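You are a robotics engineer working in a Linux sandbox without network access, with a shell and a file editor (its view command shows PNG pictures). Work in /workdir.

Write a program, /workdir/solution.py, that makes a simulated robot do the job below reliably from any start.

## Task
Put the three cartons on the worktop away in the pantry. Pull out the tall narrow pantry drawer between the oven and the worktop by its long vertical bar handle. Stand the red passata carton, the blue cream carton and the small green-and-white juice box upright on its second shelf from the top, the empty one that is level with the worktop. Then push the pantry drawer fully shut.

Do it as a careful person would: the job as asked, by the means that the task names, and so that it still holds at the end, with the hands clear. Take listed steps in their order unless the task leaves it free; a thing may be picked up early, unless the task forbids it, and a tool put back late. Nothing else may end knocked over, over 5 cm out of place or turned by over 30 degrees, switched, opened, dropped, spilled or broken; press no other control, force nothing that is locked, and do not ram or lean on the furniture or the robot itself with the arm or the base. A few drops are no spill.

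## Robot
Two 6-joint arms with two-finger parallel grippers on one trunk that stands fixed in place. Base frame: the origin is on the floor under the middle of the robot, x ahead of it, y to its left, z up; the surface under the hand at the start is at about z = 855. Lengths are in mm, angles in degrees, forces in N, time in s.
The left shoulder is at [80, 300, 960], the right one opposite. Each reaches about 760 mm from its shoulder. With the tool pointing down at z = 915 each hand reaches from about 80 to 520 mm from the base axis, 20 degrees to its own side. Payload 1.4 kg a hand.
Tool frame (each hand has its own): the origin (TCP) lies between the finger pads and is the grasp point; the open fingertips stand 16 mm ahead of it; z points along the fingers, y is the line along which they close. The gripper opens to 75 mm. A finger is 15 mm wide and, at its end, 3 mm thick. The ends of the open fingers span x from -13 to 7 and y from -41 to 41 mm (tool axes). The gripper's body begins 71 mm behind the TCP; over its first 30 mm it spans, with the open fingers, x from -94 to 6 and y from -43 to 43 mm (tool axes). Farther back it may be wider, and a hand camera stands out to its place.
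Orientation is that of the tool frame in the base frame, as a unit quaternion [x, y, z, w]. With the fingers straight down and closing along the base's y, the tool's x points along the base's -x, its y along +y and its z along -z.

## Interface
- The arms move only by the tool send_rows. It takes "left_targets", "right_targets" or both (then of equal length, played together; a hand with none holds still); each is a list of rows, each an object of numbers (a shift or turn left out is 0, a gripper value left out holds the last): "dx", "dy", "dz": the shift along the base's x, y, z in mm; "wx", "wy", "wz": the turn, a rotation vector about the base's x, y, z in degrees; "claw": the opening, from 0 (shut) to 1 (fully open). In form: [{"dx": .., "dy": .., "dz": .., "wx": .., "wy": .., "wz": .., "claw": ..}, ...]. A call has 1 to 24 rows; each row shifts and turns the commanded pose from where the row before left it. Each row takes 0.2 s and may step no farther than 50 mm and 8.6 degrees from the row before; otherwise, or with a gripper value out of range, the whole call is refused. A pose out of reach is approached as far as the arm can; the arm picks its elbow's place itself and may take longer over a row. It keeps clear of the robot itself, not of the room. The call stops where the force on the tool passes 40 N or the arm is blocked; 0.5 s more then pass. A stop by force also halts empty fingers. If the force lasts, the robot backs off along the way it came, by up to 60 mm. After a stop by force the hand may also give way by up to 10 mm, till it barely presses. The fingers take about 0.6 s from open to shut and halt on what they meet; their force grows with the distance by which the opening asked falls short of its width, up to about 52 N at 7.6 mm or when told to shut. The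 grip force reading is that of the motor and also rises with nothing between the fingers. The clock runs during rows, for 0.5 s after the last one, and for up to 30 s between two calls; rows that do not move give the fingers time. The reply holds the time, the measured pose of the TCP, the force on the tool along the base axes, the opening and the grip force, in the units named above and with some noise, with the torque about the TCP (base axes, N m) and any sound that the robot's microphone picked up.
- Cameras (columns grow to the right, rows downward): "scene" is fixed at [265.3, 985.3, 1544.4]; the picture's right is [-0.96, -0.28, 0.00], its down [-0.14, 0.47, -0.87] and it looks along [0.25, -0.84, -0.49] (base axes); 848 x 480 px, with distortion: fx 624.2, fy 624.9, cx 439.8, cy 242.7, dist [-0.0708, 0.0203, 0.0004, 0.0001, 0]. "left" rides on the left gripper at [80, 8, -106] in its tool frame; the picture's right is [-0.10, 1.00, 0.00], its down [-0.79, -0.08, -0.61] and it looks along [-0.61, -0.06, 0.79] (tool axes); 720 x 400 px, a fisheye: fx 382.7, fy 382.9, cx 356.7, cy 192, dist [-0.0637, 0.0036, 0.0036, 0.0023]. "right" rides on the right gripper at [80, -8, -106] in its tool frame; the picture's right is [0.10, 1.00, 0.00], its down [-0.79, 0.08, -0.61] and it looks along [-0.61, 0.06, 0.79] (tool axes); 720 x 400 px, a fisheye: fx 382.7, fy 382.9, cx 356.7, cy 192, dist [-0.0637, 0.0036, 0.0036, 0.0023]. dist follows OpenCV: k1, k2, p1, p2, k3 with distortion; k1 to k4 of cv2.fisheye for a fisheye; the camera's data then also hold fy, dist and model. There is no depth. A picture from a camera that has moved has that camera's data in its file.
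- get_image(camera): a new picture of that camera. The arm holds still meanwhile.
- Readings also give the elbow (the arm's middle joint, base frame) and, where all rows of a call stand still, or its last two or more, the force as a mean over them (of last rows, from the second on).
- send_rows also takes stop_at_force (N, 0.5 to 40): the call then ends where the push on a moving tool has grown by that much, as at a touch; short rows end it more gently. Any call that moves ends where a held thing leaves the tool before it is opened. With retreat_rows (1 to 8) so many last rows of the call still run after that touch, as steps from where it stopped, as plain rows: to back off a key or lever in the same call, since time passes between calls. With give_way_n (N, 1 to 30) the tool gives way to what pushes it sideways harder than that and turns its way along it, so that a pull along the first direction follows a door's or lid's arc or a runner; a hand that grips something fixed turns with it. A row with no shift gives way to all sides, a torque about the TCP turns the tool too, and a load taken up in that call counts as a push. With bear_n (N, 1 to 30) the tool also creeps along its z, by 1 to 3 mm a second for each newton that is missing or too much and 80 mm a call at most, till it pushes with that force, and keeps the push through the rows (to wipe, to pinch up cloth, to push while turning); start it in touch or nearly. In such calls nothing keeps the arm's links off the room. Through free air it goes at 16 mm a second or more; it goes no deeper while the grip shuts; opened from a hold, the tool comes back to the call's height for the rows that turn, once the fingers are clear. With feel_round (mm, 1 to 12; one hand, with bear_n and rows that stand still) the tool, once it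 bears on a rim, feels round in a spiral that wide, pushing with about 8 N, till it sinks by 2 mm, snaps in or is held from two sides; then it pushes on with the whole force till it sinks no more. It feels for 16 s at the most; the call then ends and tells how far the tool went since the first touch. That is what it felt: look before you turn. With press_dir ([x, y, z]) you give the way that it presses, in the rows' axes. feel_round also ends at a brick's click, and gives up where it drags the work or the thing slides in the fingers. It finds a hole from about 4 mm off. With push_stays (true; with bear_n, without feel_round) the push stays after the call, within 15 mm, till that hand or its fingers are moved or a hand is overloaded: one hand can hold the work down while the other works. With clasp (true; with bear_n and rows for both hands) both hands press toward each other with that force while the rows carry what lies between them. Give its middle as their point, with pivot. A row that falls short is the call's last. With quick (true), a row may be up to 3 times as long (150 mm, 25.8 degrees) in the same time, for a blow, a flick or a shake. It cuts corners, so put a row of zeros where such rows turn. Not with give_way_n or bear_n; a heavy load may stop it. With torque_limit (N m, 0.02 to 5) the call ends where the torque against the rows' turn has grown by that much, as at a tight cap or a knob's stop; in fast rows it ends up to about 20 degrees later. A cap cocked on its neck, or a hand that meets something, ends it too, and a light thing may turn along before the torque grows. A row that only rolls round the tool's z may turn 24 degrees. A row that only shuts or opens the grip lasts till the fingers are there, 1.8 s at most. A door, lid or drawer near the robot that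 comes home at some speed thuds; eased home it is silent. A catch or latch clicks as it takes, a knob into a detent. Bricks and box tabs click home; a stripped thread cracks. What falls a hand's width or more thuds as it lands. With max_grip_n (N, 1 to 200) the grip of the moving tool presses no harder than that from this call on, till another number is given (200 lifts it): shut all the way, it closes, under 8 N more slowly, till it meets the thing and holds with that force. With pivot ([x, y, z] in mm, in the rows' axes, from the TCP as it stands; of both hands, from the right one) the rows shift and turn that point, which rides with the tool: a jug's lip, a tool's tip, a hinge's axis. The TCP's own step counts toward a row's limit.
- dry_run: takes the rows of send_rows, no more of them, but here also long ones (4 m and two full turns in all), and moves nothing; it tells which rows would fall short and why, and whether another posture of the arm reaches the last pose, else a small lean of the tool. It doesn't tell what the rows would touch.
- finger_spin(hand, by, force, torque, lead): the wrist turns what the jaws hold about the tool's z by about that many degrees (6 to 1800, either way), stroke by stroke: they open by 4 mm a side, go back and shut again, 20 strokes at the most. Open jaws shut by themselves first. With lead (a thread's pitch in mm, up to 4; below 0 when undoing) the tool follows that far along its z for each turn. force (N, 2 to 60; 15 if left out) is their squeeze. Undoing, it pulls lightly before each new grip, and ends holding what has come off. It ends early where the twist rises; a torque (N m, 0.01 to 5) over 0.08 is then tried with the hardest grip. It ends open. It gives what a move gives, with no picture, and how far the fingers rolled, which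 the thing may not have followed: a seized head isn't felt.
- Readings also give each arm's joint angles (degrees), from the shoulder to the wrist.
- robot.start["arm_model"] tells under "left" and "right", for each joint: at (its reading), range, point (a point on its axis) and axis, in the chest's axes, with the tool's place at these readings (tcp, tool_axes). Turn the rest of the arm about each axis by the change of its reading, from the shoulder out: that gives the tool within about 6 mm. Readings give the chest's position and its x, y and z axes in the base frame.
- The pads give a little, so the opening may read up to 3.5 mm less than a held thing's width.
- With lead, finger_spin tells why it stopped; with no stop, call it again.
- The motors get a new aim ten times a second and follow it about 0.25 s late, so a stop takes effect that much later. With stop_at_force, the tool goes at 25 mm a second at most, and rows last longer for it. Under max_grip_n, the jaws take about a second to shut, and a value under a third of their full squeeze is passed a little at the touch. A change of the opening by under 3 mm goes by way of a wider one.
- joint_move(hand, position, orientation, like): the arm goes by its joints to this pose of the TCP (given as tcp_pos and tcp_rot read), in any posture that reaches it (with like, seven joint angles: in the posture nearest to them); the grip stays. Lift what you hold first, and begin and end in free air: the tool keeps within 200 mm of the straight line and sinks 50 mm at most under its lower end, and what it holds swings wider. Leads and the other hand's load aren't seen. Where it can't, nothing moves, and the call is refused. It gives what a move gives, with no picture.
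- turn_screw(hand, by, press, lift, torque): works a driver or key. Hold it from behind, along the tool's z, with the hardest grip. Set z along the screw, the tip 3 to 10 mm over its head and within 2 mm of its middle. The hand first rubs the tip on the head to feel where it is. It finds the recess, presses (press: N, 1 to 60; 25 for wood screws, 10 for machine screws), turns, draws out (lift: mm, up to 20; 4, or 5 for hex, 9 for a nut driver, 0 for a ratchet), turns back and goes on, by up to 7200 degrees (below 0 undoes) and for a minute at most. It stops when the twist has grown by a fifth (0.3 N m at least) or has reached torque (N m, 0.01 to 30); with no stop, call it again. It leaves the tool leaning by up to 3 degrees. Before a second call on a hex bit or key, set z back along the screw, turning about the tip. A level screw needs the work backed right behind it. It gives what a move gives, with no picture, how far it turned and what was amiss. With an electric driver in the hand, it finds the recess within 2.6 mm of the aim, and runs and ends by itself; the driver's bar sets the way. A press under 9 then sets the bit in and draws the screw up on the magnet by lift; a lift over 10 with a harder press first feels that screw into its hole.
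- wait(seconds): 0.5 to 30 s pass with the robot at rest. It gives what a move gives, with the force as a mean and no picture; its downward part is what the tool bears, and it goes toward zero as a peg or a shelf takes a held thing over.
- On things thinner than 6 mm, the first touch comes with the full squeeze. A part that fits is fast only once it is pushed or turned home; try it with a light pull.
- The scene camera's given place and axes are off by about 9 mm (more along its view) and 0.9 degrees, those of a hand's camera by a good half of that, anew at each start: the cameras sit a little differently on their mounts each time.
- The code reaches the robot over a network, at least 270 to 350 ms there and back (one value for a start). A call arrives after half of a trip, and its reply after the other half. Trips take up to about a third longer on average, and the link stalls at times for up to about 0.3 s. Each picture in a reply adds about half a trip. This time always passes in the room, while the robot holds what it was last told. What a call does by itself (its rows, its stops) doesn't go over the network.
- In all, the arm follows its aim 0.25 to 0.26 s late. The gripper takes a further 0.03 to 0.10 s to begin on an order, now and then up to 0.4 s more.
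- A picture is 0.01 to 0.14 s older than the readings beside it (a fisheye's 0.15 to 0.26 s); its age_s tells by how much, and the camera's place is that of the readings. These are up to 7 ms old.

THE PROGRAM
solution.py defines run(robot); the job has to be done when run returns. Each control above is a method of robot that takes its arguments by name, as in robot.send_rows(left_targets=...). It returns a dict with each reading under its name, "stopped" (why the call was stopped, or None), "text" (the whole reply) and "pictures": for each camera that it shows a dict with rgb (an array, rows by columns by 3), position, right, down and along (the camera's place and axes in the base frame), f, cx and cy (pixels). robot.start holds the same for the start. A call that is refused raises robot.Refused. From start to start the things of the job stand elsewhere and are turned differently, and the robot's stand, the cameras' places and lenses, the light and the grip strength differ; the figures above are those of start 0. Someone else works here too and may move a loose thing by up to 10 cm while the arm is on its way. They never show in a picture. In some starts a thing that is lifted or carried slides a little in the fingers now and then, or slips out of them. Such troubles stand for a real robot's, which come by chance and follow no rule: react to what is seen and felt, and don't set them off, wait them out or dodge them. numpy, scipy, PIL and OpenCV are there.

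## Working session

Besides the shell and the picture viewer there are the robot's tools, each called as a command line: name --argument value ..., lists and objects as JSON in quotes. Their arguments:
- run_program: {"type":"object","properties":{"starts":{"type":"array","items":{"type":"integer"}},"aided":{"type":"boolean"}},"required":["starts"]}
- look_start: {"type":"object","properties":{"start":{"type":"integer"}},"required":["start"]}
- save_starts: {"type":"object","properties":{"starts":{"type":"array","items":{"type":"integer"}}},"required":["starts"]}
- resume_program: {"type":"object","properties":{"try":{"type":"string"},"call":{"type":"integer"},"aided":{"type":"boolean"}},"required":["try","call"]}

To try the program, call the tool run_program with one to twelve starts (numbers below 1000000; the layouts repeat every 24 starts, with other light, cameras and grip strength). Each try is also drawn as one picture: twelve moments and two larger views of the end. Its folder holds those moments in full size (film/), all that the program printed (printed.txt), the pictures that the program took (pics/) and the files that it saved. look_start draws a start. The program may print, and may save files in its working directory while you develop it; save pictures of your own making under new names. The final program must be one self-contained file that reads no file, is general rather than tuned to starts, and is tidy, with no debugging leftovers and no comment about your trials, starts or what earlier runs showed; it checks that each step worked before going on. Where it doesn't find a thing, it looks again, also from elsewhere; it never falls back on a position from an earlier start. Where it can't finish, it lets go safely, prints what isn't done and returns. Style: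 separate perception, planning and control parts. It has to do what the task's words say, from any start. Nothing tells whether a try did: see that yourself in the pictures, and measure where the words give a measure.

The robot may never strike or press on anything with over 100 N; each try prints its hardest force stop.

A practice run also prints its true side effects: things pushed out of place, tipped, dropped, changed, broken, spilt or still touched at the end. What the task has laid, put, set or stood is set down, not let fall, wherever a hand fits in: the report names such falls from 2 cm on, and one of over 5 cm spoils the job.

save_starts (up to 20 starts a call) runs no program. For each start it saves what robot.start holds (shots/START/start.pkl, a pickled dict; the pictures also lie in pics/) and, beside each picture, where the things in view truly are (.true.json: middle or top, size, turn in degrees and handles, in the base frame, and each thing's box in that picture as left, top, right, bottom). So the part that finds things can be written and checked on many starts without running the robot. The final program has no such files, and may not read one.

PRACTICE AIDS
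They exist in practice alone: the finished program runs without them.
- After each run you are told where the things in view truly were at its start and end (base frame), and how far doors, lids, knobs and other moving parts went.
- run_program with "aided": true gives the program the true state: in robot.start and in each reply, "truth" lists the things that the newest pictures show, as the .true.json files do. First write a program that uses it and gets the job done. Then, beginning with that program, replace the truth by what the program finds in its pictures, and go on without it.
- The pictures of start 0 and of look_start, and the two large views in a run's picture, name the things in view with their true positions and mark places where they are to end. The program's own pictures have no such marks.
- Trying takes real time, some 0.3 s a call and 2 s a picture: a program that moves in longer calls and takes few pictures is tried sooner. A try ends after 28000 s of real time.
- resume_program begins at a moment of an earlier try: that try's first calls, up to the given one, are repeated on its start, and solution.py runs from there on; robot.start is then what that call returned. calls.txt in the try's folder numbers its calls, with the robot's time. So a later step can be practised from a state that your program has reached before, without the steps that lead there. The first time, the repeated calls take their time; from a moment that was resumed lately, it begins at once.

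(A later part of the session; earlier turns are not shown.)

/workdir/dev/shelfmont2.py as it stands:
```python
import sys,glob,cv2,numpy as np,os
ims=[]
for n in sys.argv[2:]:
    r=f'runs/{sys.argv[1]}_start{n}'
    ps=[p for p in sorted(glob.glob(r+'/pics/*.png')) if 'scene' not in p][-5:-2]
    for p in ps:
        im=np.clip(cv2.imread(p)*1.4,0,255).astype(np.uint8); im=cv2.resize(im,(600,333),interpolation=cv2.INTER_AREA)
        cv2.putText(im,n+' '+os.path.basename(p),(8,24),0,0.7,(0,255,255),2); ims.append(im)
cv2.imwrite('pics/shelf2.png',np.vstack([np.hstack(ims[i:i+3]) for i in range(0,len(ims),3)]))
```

View /workdir/pics/shelf_018.png

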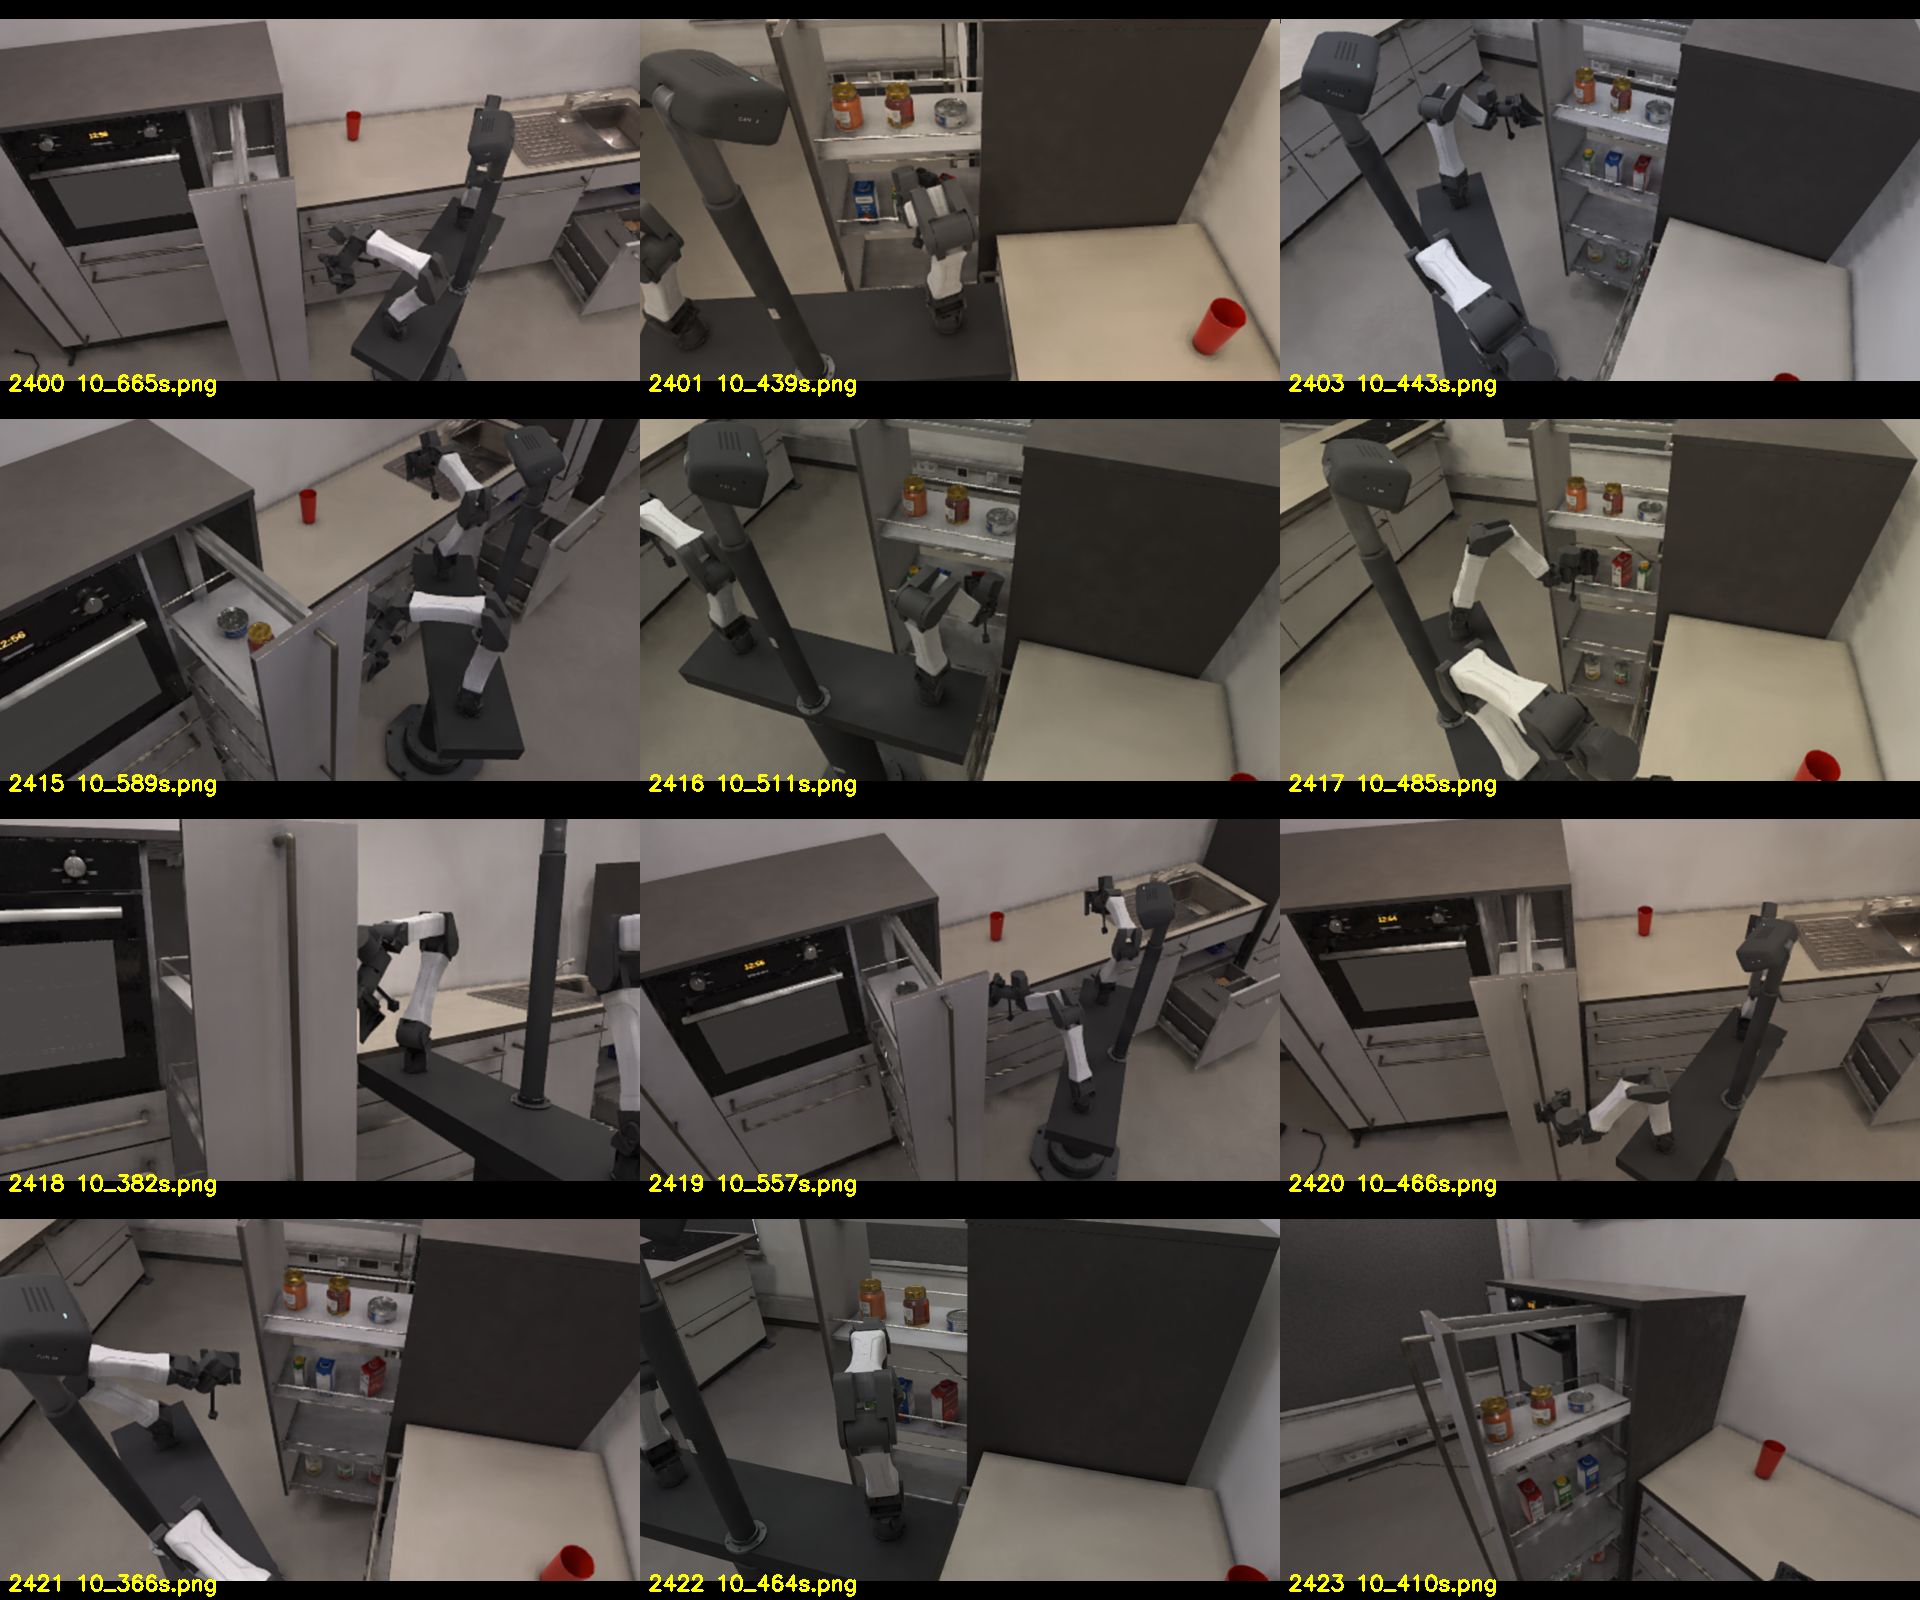

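```bash
cd /workdir && python3 dev/shelfmont2.py 018 2400 2415 2417 2419 2420
python3 - <<'EOF'
import cv2,numpy as np,glob,os
ps=[p for p in sorted(glob.glob('runs/018_start2416/pics/*_right.png')) if 140<=int(os.path.basename(p)[:3])<=196]
ims=[]
for p in ps:
    im=np.clip(cv2.imread(p)*1.4,0,255).astype(np.uint8); im=cv2.resize(im,(480,267),interpolation=cv2.INTER_AREA)
    cv2.putText(im,os.path.basename(p),(8,24),0,0.7,(0,255,255),2); ims.append(im)
while len(ims)%4: ims.append(ims[0]*0)
cv2.imwrite('pics/r2416.png',np.vstack([np.hstack(ims[i:i+4]) for i in range(0,len(ims),4)]))
EOF
```

```text
(no output)
```

View /workdir/pics/shelf2.png

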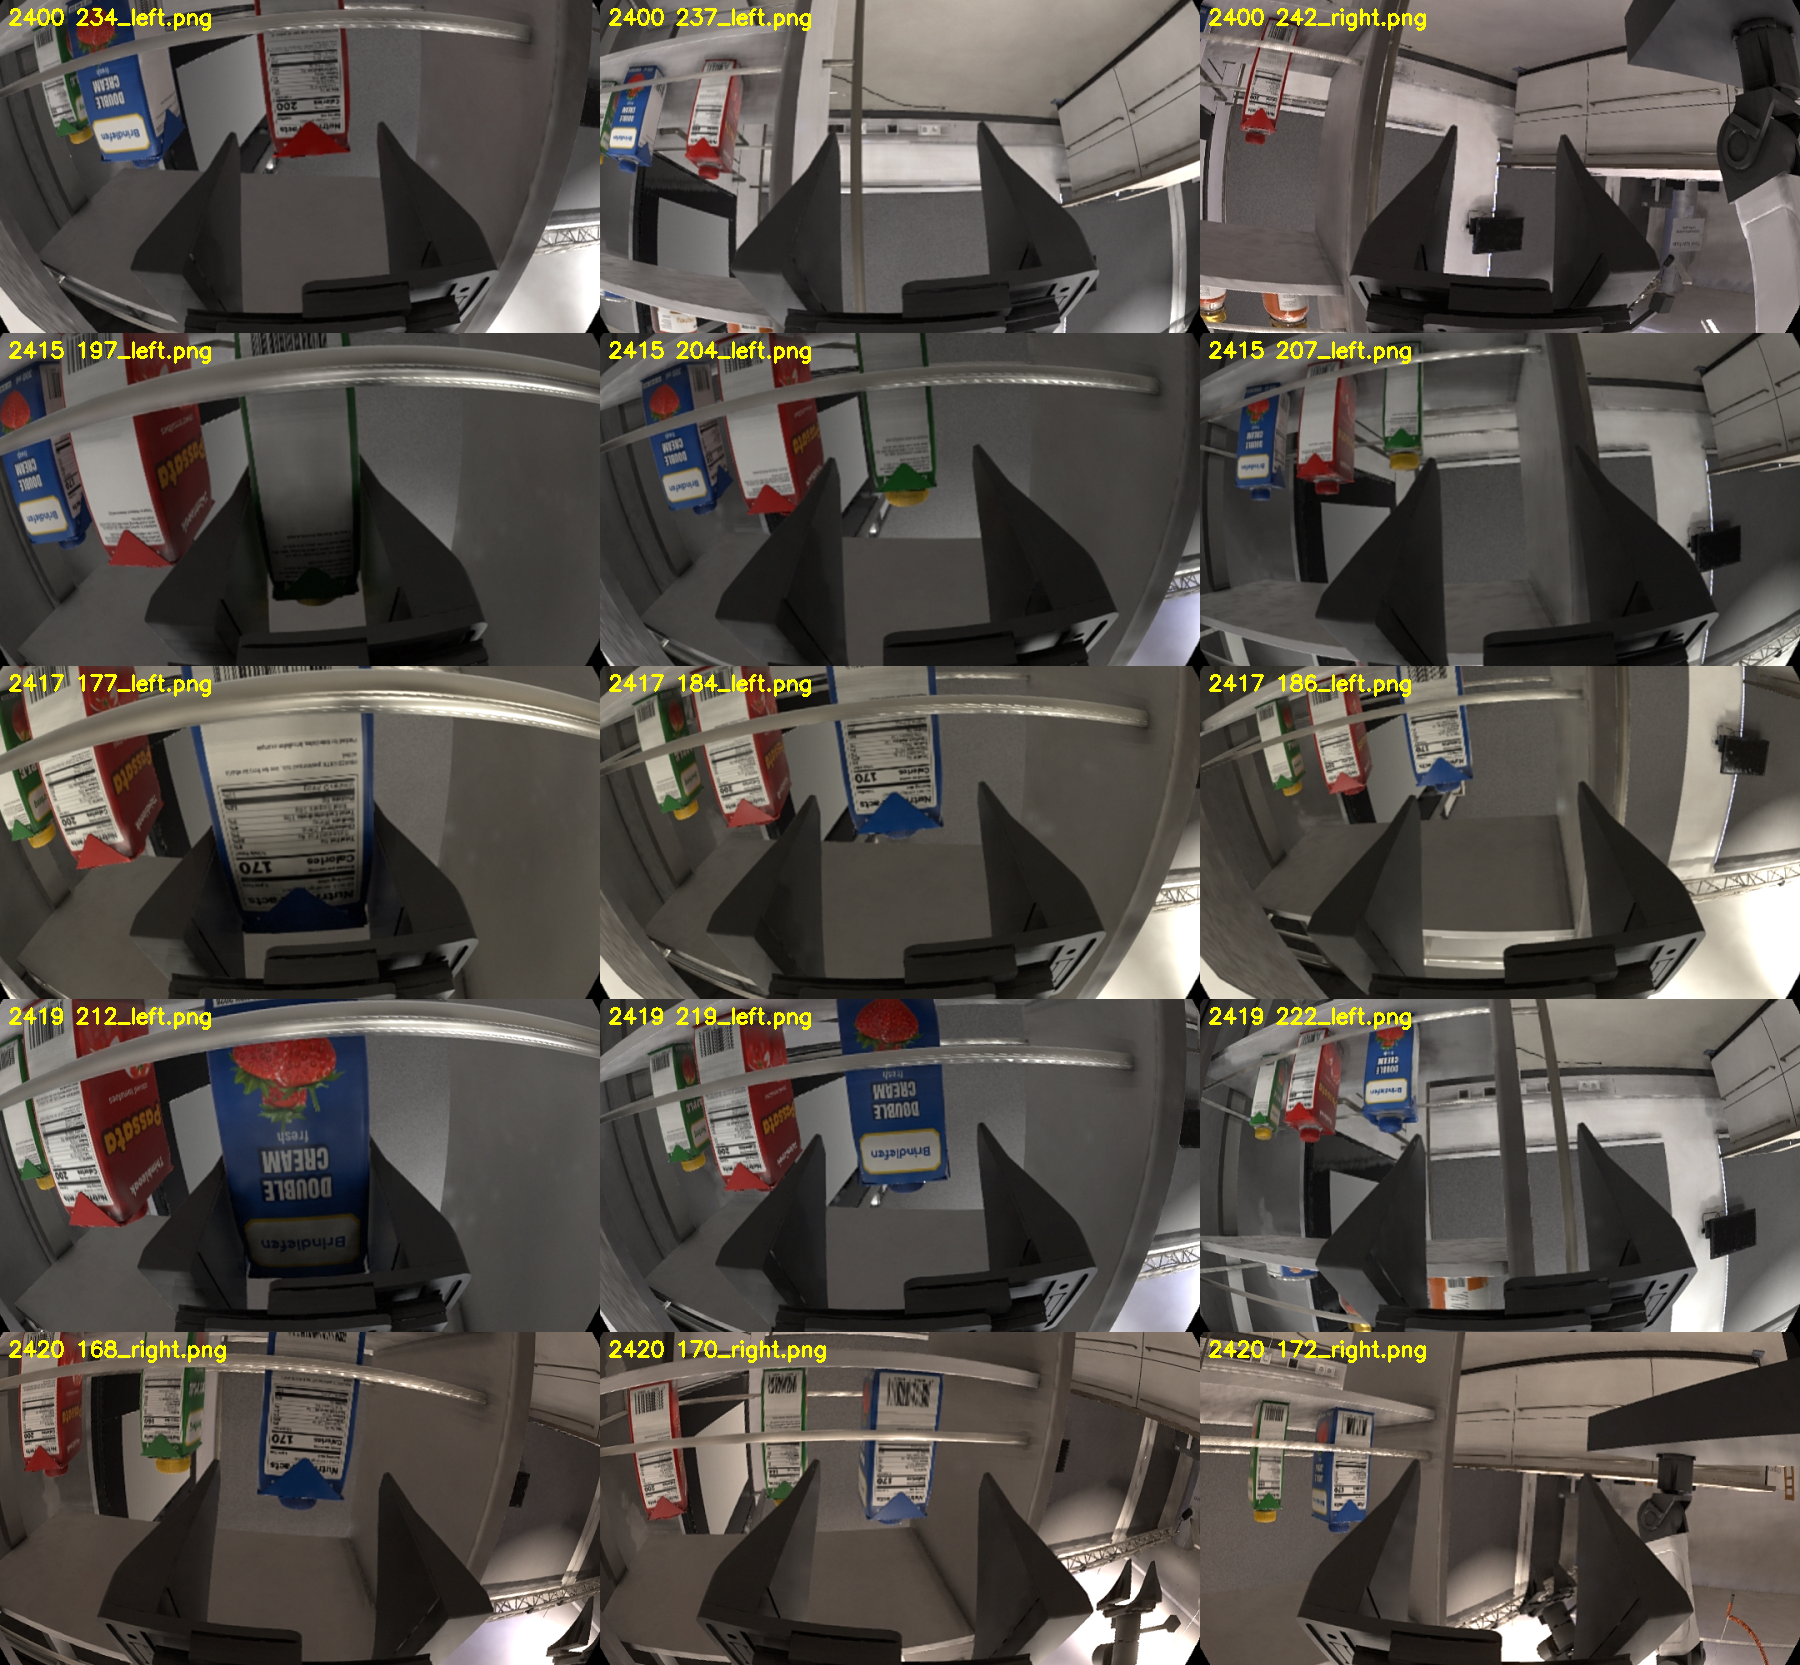

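View /workdir/pics/r2416.png

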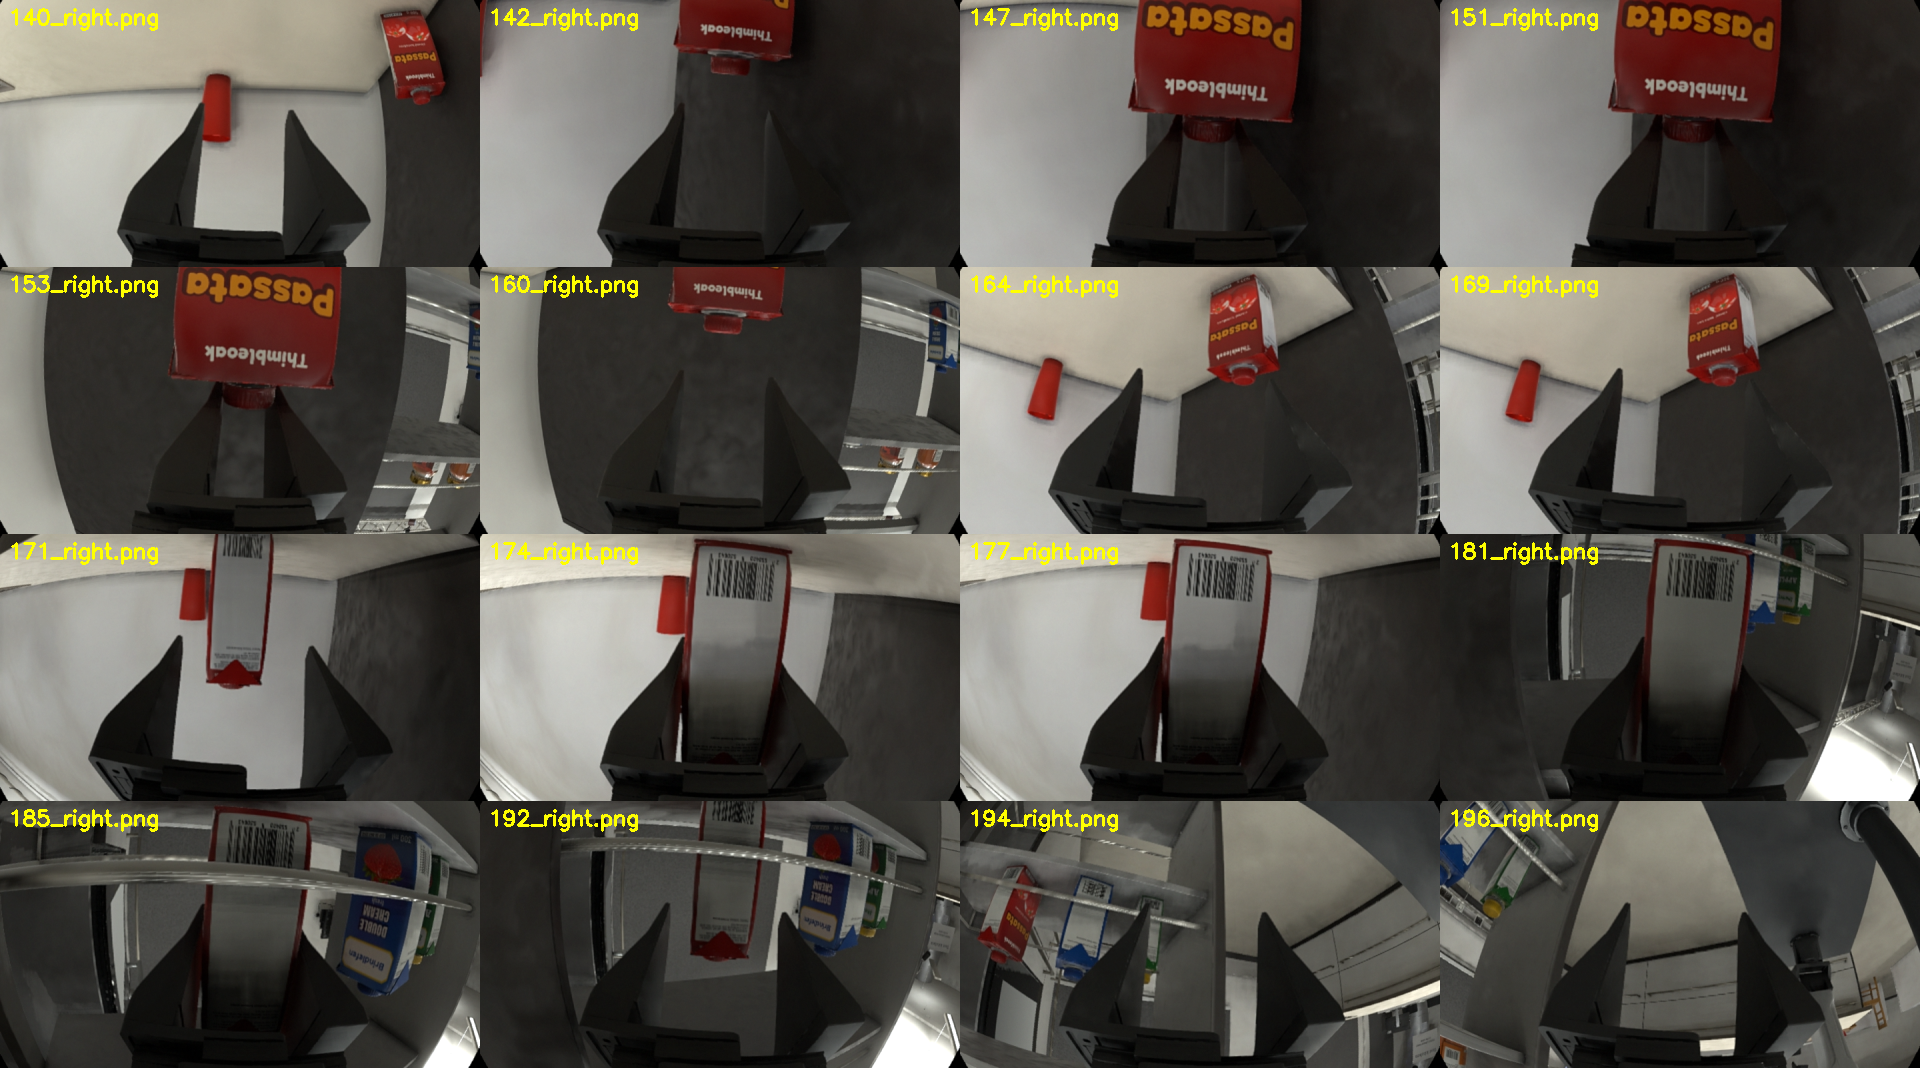

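```bash
cd /workdir && md5sum solution.py runs/017_start24*/solution.py runs/018_start24*/solution.py | cut -c1-32 | sort | uniq -c; grep -nE "^(import|from) " solution.py; echo "--- file access / aids / trial words:"; grep -nE "open\(|pickle|np\.load|imread|imwrite|truth|time\.sleep|\.wait\(|trial|start [0-9]|runs/" solution.py; echo "--- longest line: $(awk '{ if (length>m) m=length } END {print m}' solution.py)"; sed -n 1,22p solution.py; sed -n 1983,2151p solution.py; grep -n "def settle" -A16 solution.py
```

```text
     25 ddff98a49b80d9fb0a8d1bf9bddb1696
9:import copy
10:import itertools
11:from contextlib import suppress
12:from dataclasses import dataclass, replace
13:from functools import cache, cached_property, reduce
15:import cv2
16:import numpy as np
17:from scipy.linalg import block_diag
18:from scipy.ndimage import gaussian_filter1d
19:from scipy.sparse.csgraph import dijkstra
20:from scipy.spatial.transform import Rotation
--- file access / aids / trial words:
1609:            self.rig.reply = robot.wait(seconds=0.5)
--- longest line: 120
"""Put three cartons away in the pull-out pantry and shut it.

Lengths are in mm, angles in degrees. Places are in the kitchen frame: its origin is on the floor under
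the handle bar of the shut pantry, u is the way the pantry pulls out, v points toward the worktop, z up.
A hand's pose is (u, v, z, heading, pitch); the fingers always close along a level line.

Parts: geometry (arm, kitchen, cartons), perception, planning, control, and the job itself.
"""
import copy
import itertools
from contextlib import suppress
from dataclasses import dataclass, replace
from functools import cache, cached_property, reduce

import cv2
import numpy as np
from scipy.linalg import block_diag
from scipy.ndimage import gaussian_filter1d
from scipy.sparse.csgraph import dijkstra
from scipy.spatial.transform import Rotation


    def take(self, pick):
        """Shut the fingers on the carton, note how it sits in them and lift it."""
        side, hold, arm = pick.side, pick.hold, self.arms[pick.side]
        clear, grasp, lifted = pick.poses
        try:
            self.go(side, [clear, grasp + hold.rise], FINE_PACE)
            arm.settle()
            if hold.by_lid:
                self.go(side, [grasp], HOME_PACE, free=False)
            if abs(arm.grip(0) - hold.width - 2) > 7:
                raise Blocked(f"the fingers did not catch the {hold.kind.name} as planned")
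        except Blocked:
            self.doubted.add(hold.kind)
            arm.grip(hold.opening)
            self.go(side, [self.pose(side) + hold.rise, clear], FINE_PACE)
            raise
        place = self.things.pop(hold.kind).place
        self.held[side] = hold = replace(hold, twist=grasp[3] - place[3]) if hold.by_lid else hold
        finder = self.look(side)
        self.held[side] = hold = finder.gripped(hold, self.tool(side))
        self.faces[side] = HeldFace(finder, self.layout.mounts[side], hold)
        arm.bear(hold.kind.weight, hold.carton().out(np.array([[0, 0, hold.kind.height / 2]]))[0])
        self.go(side, [lifted], HOME_PACE, free=False)
        arm.settle(12)
        self.has_slid(side)

    def has_slid(self, side):
        """Look how the carton sits in the fingers. Returns whether it has slid by enough to need a new plan."""
        hold = self.held[side]
        found, match = self.faces[side].follow(self.look(side), hold)
        if match > 0.45 and np.linalg.norm(found.load() - hold.load(), axis=1).max() > 4:
            self.held[side] = found
        return self.held[side] is found

    def stand(self, side, level):
        """Lower the held carton until the surface at this level takes its weight, and let go."""
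        arm = self.arms[side]
        self.has_slid(side)
        hold, pose = self.held[side], self.pose(side)
        self.go(side, [hold.pose(*hold.place(pose)[:2], level, pose[3])], HOME_PACE, free=False)
        arm.bear(-LANDING_PUSH)
        for _ in range(4):
            pose = self.pose(side)
            sunk = pose[2] - self.tool(side).p[2]
            if abs(sunk) < 3:
                break
            self.go(side, [pose - [0, 0, sunk, 0, 0]], HOME_PACE, free=False)
        arm.bear(0)
        self.release(side, level)

    def release(self, side, level):
        """Open the fingers, draw back and see whether the carton stands at this level."""
        hold, pose = self.held.pop(side), self.pose(side)
        place = hold.place(pose)
        place[2] = level
        self.things[hold.kind] = Sighting(place, 4 * np.eye(4))
        self.doubted.add(hold.kind)
        self.arms[side].grip(hold.release)
        self.go(side, [pose + hold.rise, hold.clear(pose)], FINE_PACE)
        seen = self.look(side).standing(hold.kind, place)
        if seen.outline > 0.6:
            self.note(hold.kind, seen)

    def shelve(self, side):
        """Stand the held carton on the shelf, or set it aside if that cannot be done with the way it is held."""
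        for _ in range(4):
            move = self.planner().shelve(side, self.held[side])
            if not move.possible:
                break
            self.travel(side, move.poses[0])
            if not self.has_slid(side):
                self.go(side, move.poses[:1], FINE_PACE)
                self.arms[side].settle()
                self.go(side, move.poses[1:4], FINE_PACE * 0.8)
                return self.stand(side, SHELF)
        return self.set_aside(side, self.planner().onward(self.held[side].kind))

    def set_aside(self, side, preferred=None):
        """Stand the held carton on the worktop, on one of the preferred places if it can be done."""
        hold, planner = self.held[side], self.planner()
        for places in filter(None, (preferred, worktop_places(hold.kind))):
            move = planner.set_aside(side, hold, places)
            if move.possible:
                self.travel(side, move.poses[0])
                self.arms[side].settle()
                return self.stand(side, WORKTOP)
        raise Trouble(f"there is no free place to set the {hold.kind.name} down")

    def resume(self, side):
        """Go on with a carton whose way was cut short: it may have slid, hang by its lid or be gone."""
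        hold, pose, arm = self.held[side], self.pose(side), self.arms[side]
        level = level_under(hold.place(pose))
        if arm.empty:
            return self.release(side, level or WORKTOP)
        if arm.width < hold.width - 4:
            self.held[side] = replace(hold, pitch=pose[4], height=hold.kind.height + 12, back=5, by_lid=True)
        self.has_slid(side)
        return self.stand(side, level) if level else self.shelve(side)

    def move_cartons(self):
        """Bring one carton a stage nearer to the shelf."""
        for side in list(self.held):
            self.resume(side)
        kinds = self.locate()
        if not kinds:
            return True
        pick, onward = self.planner().next_pick(kinds, self.missed)
        if not pick.possible:
            self.doubted.update(kinds)
            self.missed.clear()
            raise Trouble("no carton can be brought to the shelf")
        self.missed.add(pick.style)
        self.take(self.approach(pick))
        self.missed.clear()
        if not self.held[pick.side].secure:
            print(f"The {pick.hold.kind.name} has slid in the fingers and is set down for a new grip.")
            self.stand(pick.side, WORKTOP)
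        elif onward:
            self.set_aside(pick.side, onward)
        else:
            self.shelve(pick.side)
        return False

    # ---- finishing

    def empty_hands(self):
        for side in list(self.held):
            self.set_aside(side)
        return True

    def check_shelf(self):
        """See once more that the cartons stand upright on the shelf."""
        self.doubted.update(kind for kind, place in self.places.items() if on_shelf(place))
        self.locate()
        return True

    def stand_back(self):
        for side in SIDES:
            self.park(side)
        return True

    def not_done(self):
        faults = [f"the {kind.name} was not seen upright on the shelf" for kind in self.left_over]
        return faults + ["the pantry is not shut"] * (not self.shut)


def persist(step, attempts):
    """Repeat a step until it says that it is done, and return whether it got there."""
    for _ in range(attempts):
        try:
            if step():
                return True
        except Trouble as trouble:
            print(f"Trouble: {trouble}.")
    return False


def run(robot):
    job = Job(robot)
    persist(job.lift_hands, 2)
    if persist(job.get_bearings, 2):
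        if persist(job.survey, 3) and persist(job.open_pantry, 5):
            persist(job.move_cartons, 24)
            if persist(job.empty_hands, 3):
                persist(job.check_shelf, 2)
                persist(job.shut_pantry, 5)
        persist(job.stand_back, 3)
    faults = job.not_done()
    print(f"Not done: {'; '.join(faults)}." if faults else "The three cartons are put away and the pantry is shut.")
1646:    def settle(self, within=2.5):
1647-        """Bring a free hand closer to its aim."""
1648-        for _ in range(3):
1649-            shift, turn = self.miss
1650-            if shift < within and turn < within / 2:
1651-                return
1652-            self.learn(0.7)
1653-            self.drive([self.aim], pause=1)
1654-
1655-    def bear(self, weight, point=None):
1656-        """Ease into carrying this weight at a point of the tool frame; a weight below 0 presses down."""
1657-        self.load_point, rows = self.load_point if point is None else point, []
1658-        for self.weight in np.linspace(self.weight, weight, 7)[1:]:
1659-            rows.append(self.row(self.aim))
1660-        self.send(rows)
1661-
1662-    def grip(self, width):
```

```bash
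cd /workdir && sed -n 1598,1620p solution.py; grep -c "has slid" runs/017_start*/printed.txt runs/018_start*/printed.txt | grep -v ":0"
```

```text
        robot = self.rig.robot
        try:
            reply = self.rig.reply = robot.send_rows(**{f"{self.side}_targets": rows})
        except robot.Refused as refusal:
            reply = {"stopped": str(refusal)}
        self.clicked |= "click" in str(reply.get("heard"))
        reason = reply["stopped"] or next((key for key in reply if "out of reach" in key), None)
        if self.shut_width is not None and abs(self.width - self.shut_width) > 6:
            reason, self.shut_width = "what it held has slipped", self.width
            self.weight *= not self.empty
        if reason:
            self.rig.reply = robot.wait(seconds=0.5)
            self.rest()
            raise Blocked(f"the {self.side} arm stopped: {reason}")

    def drive(self, aims, pause=0):
        """Go through these joint readings, a row each, and stay at the last for `pause` rows."""
        rows = [self.row(aim) for aim in aims] + [{}] * pause
        if np.linalg.norm(self.command.p - self.chain.tool(self.aim).p) > AHEAD_AT_REST:
            rows.append(self.row(self.aim, eased=True))
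        self.send(rows)

    def learn(self, gain):
runs/018_start2400/printed.txt:1
runs/018_start2416/printed.txt:1
runs/018_start2417/printed.txt:1
runs/018_start2420/printed.txt:1
runs/018_start2422/printed.txt:1
```

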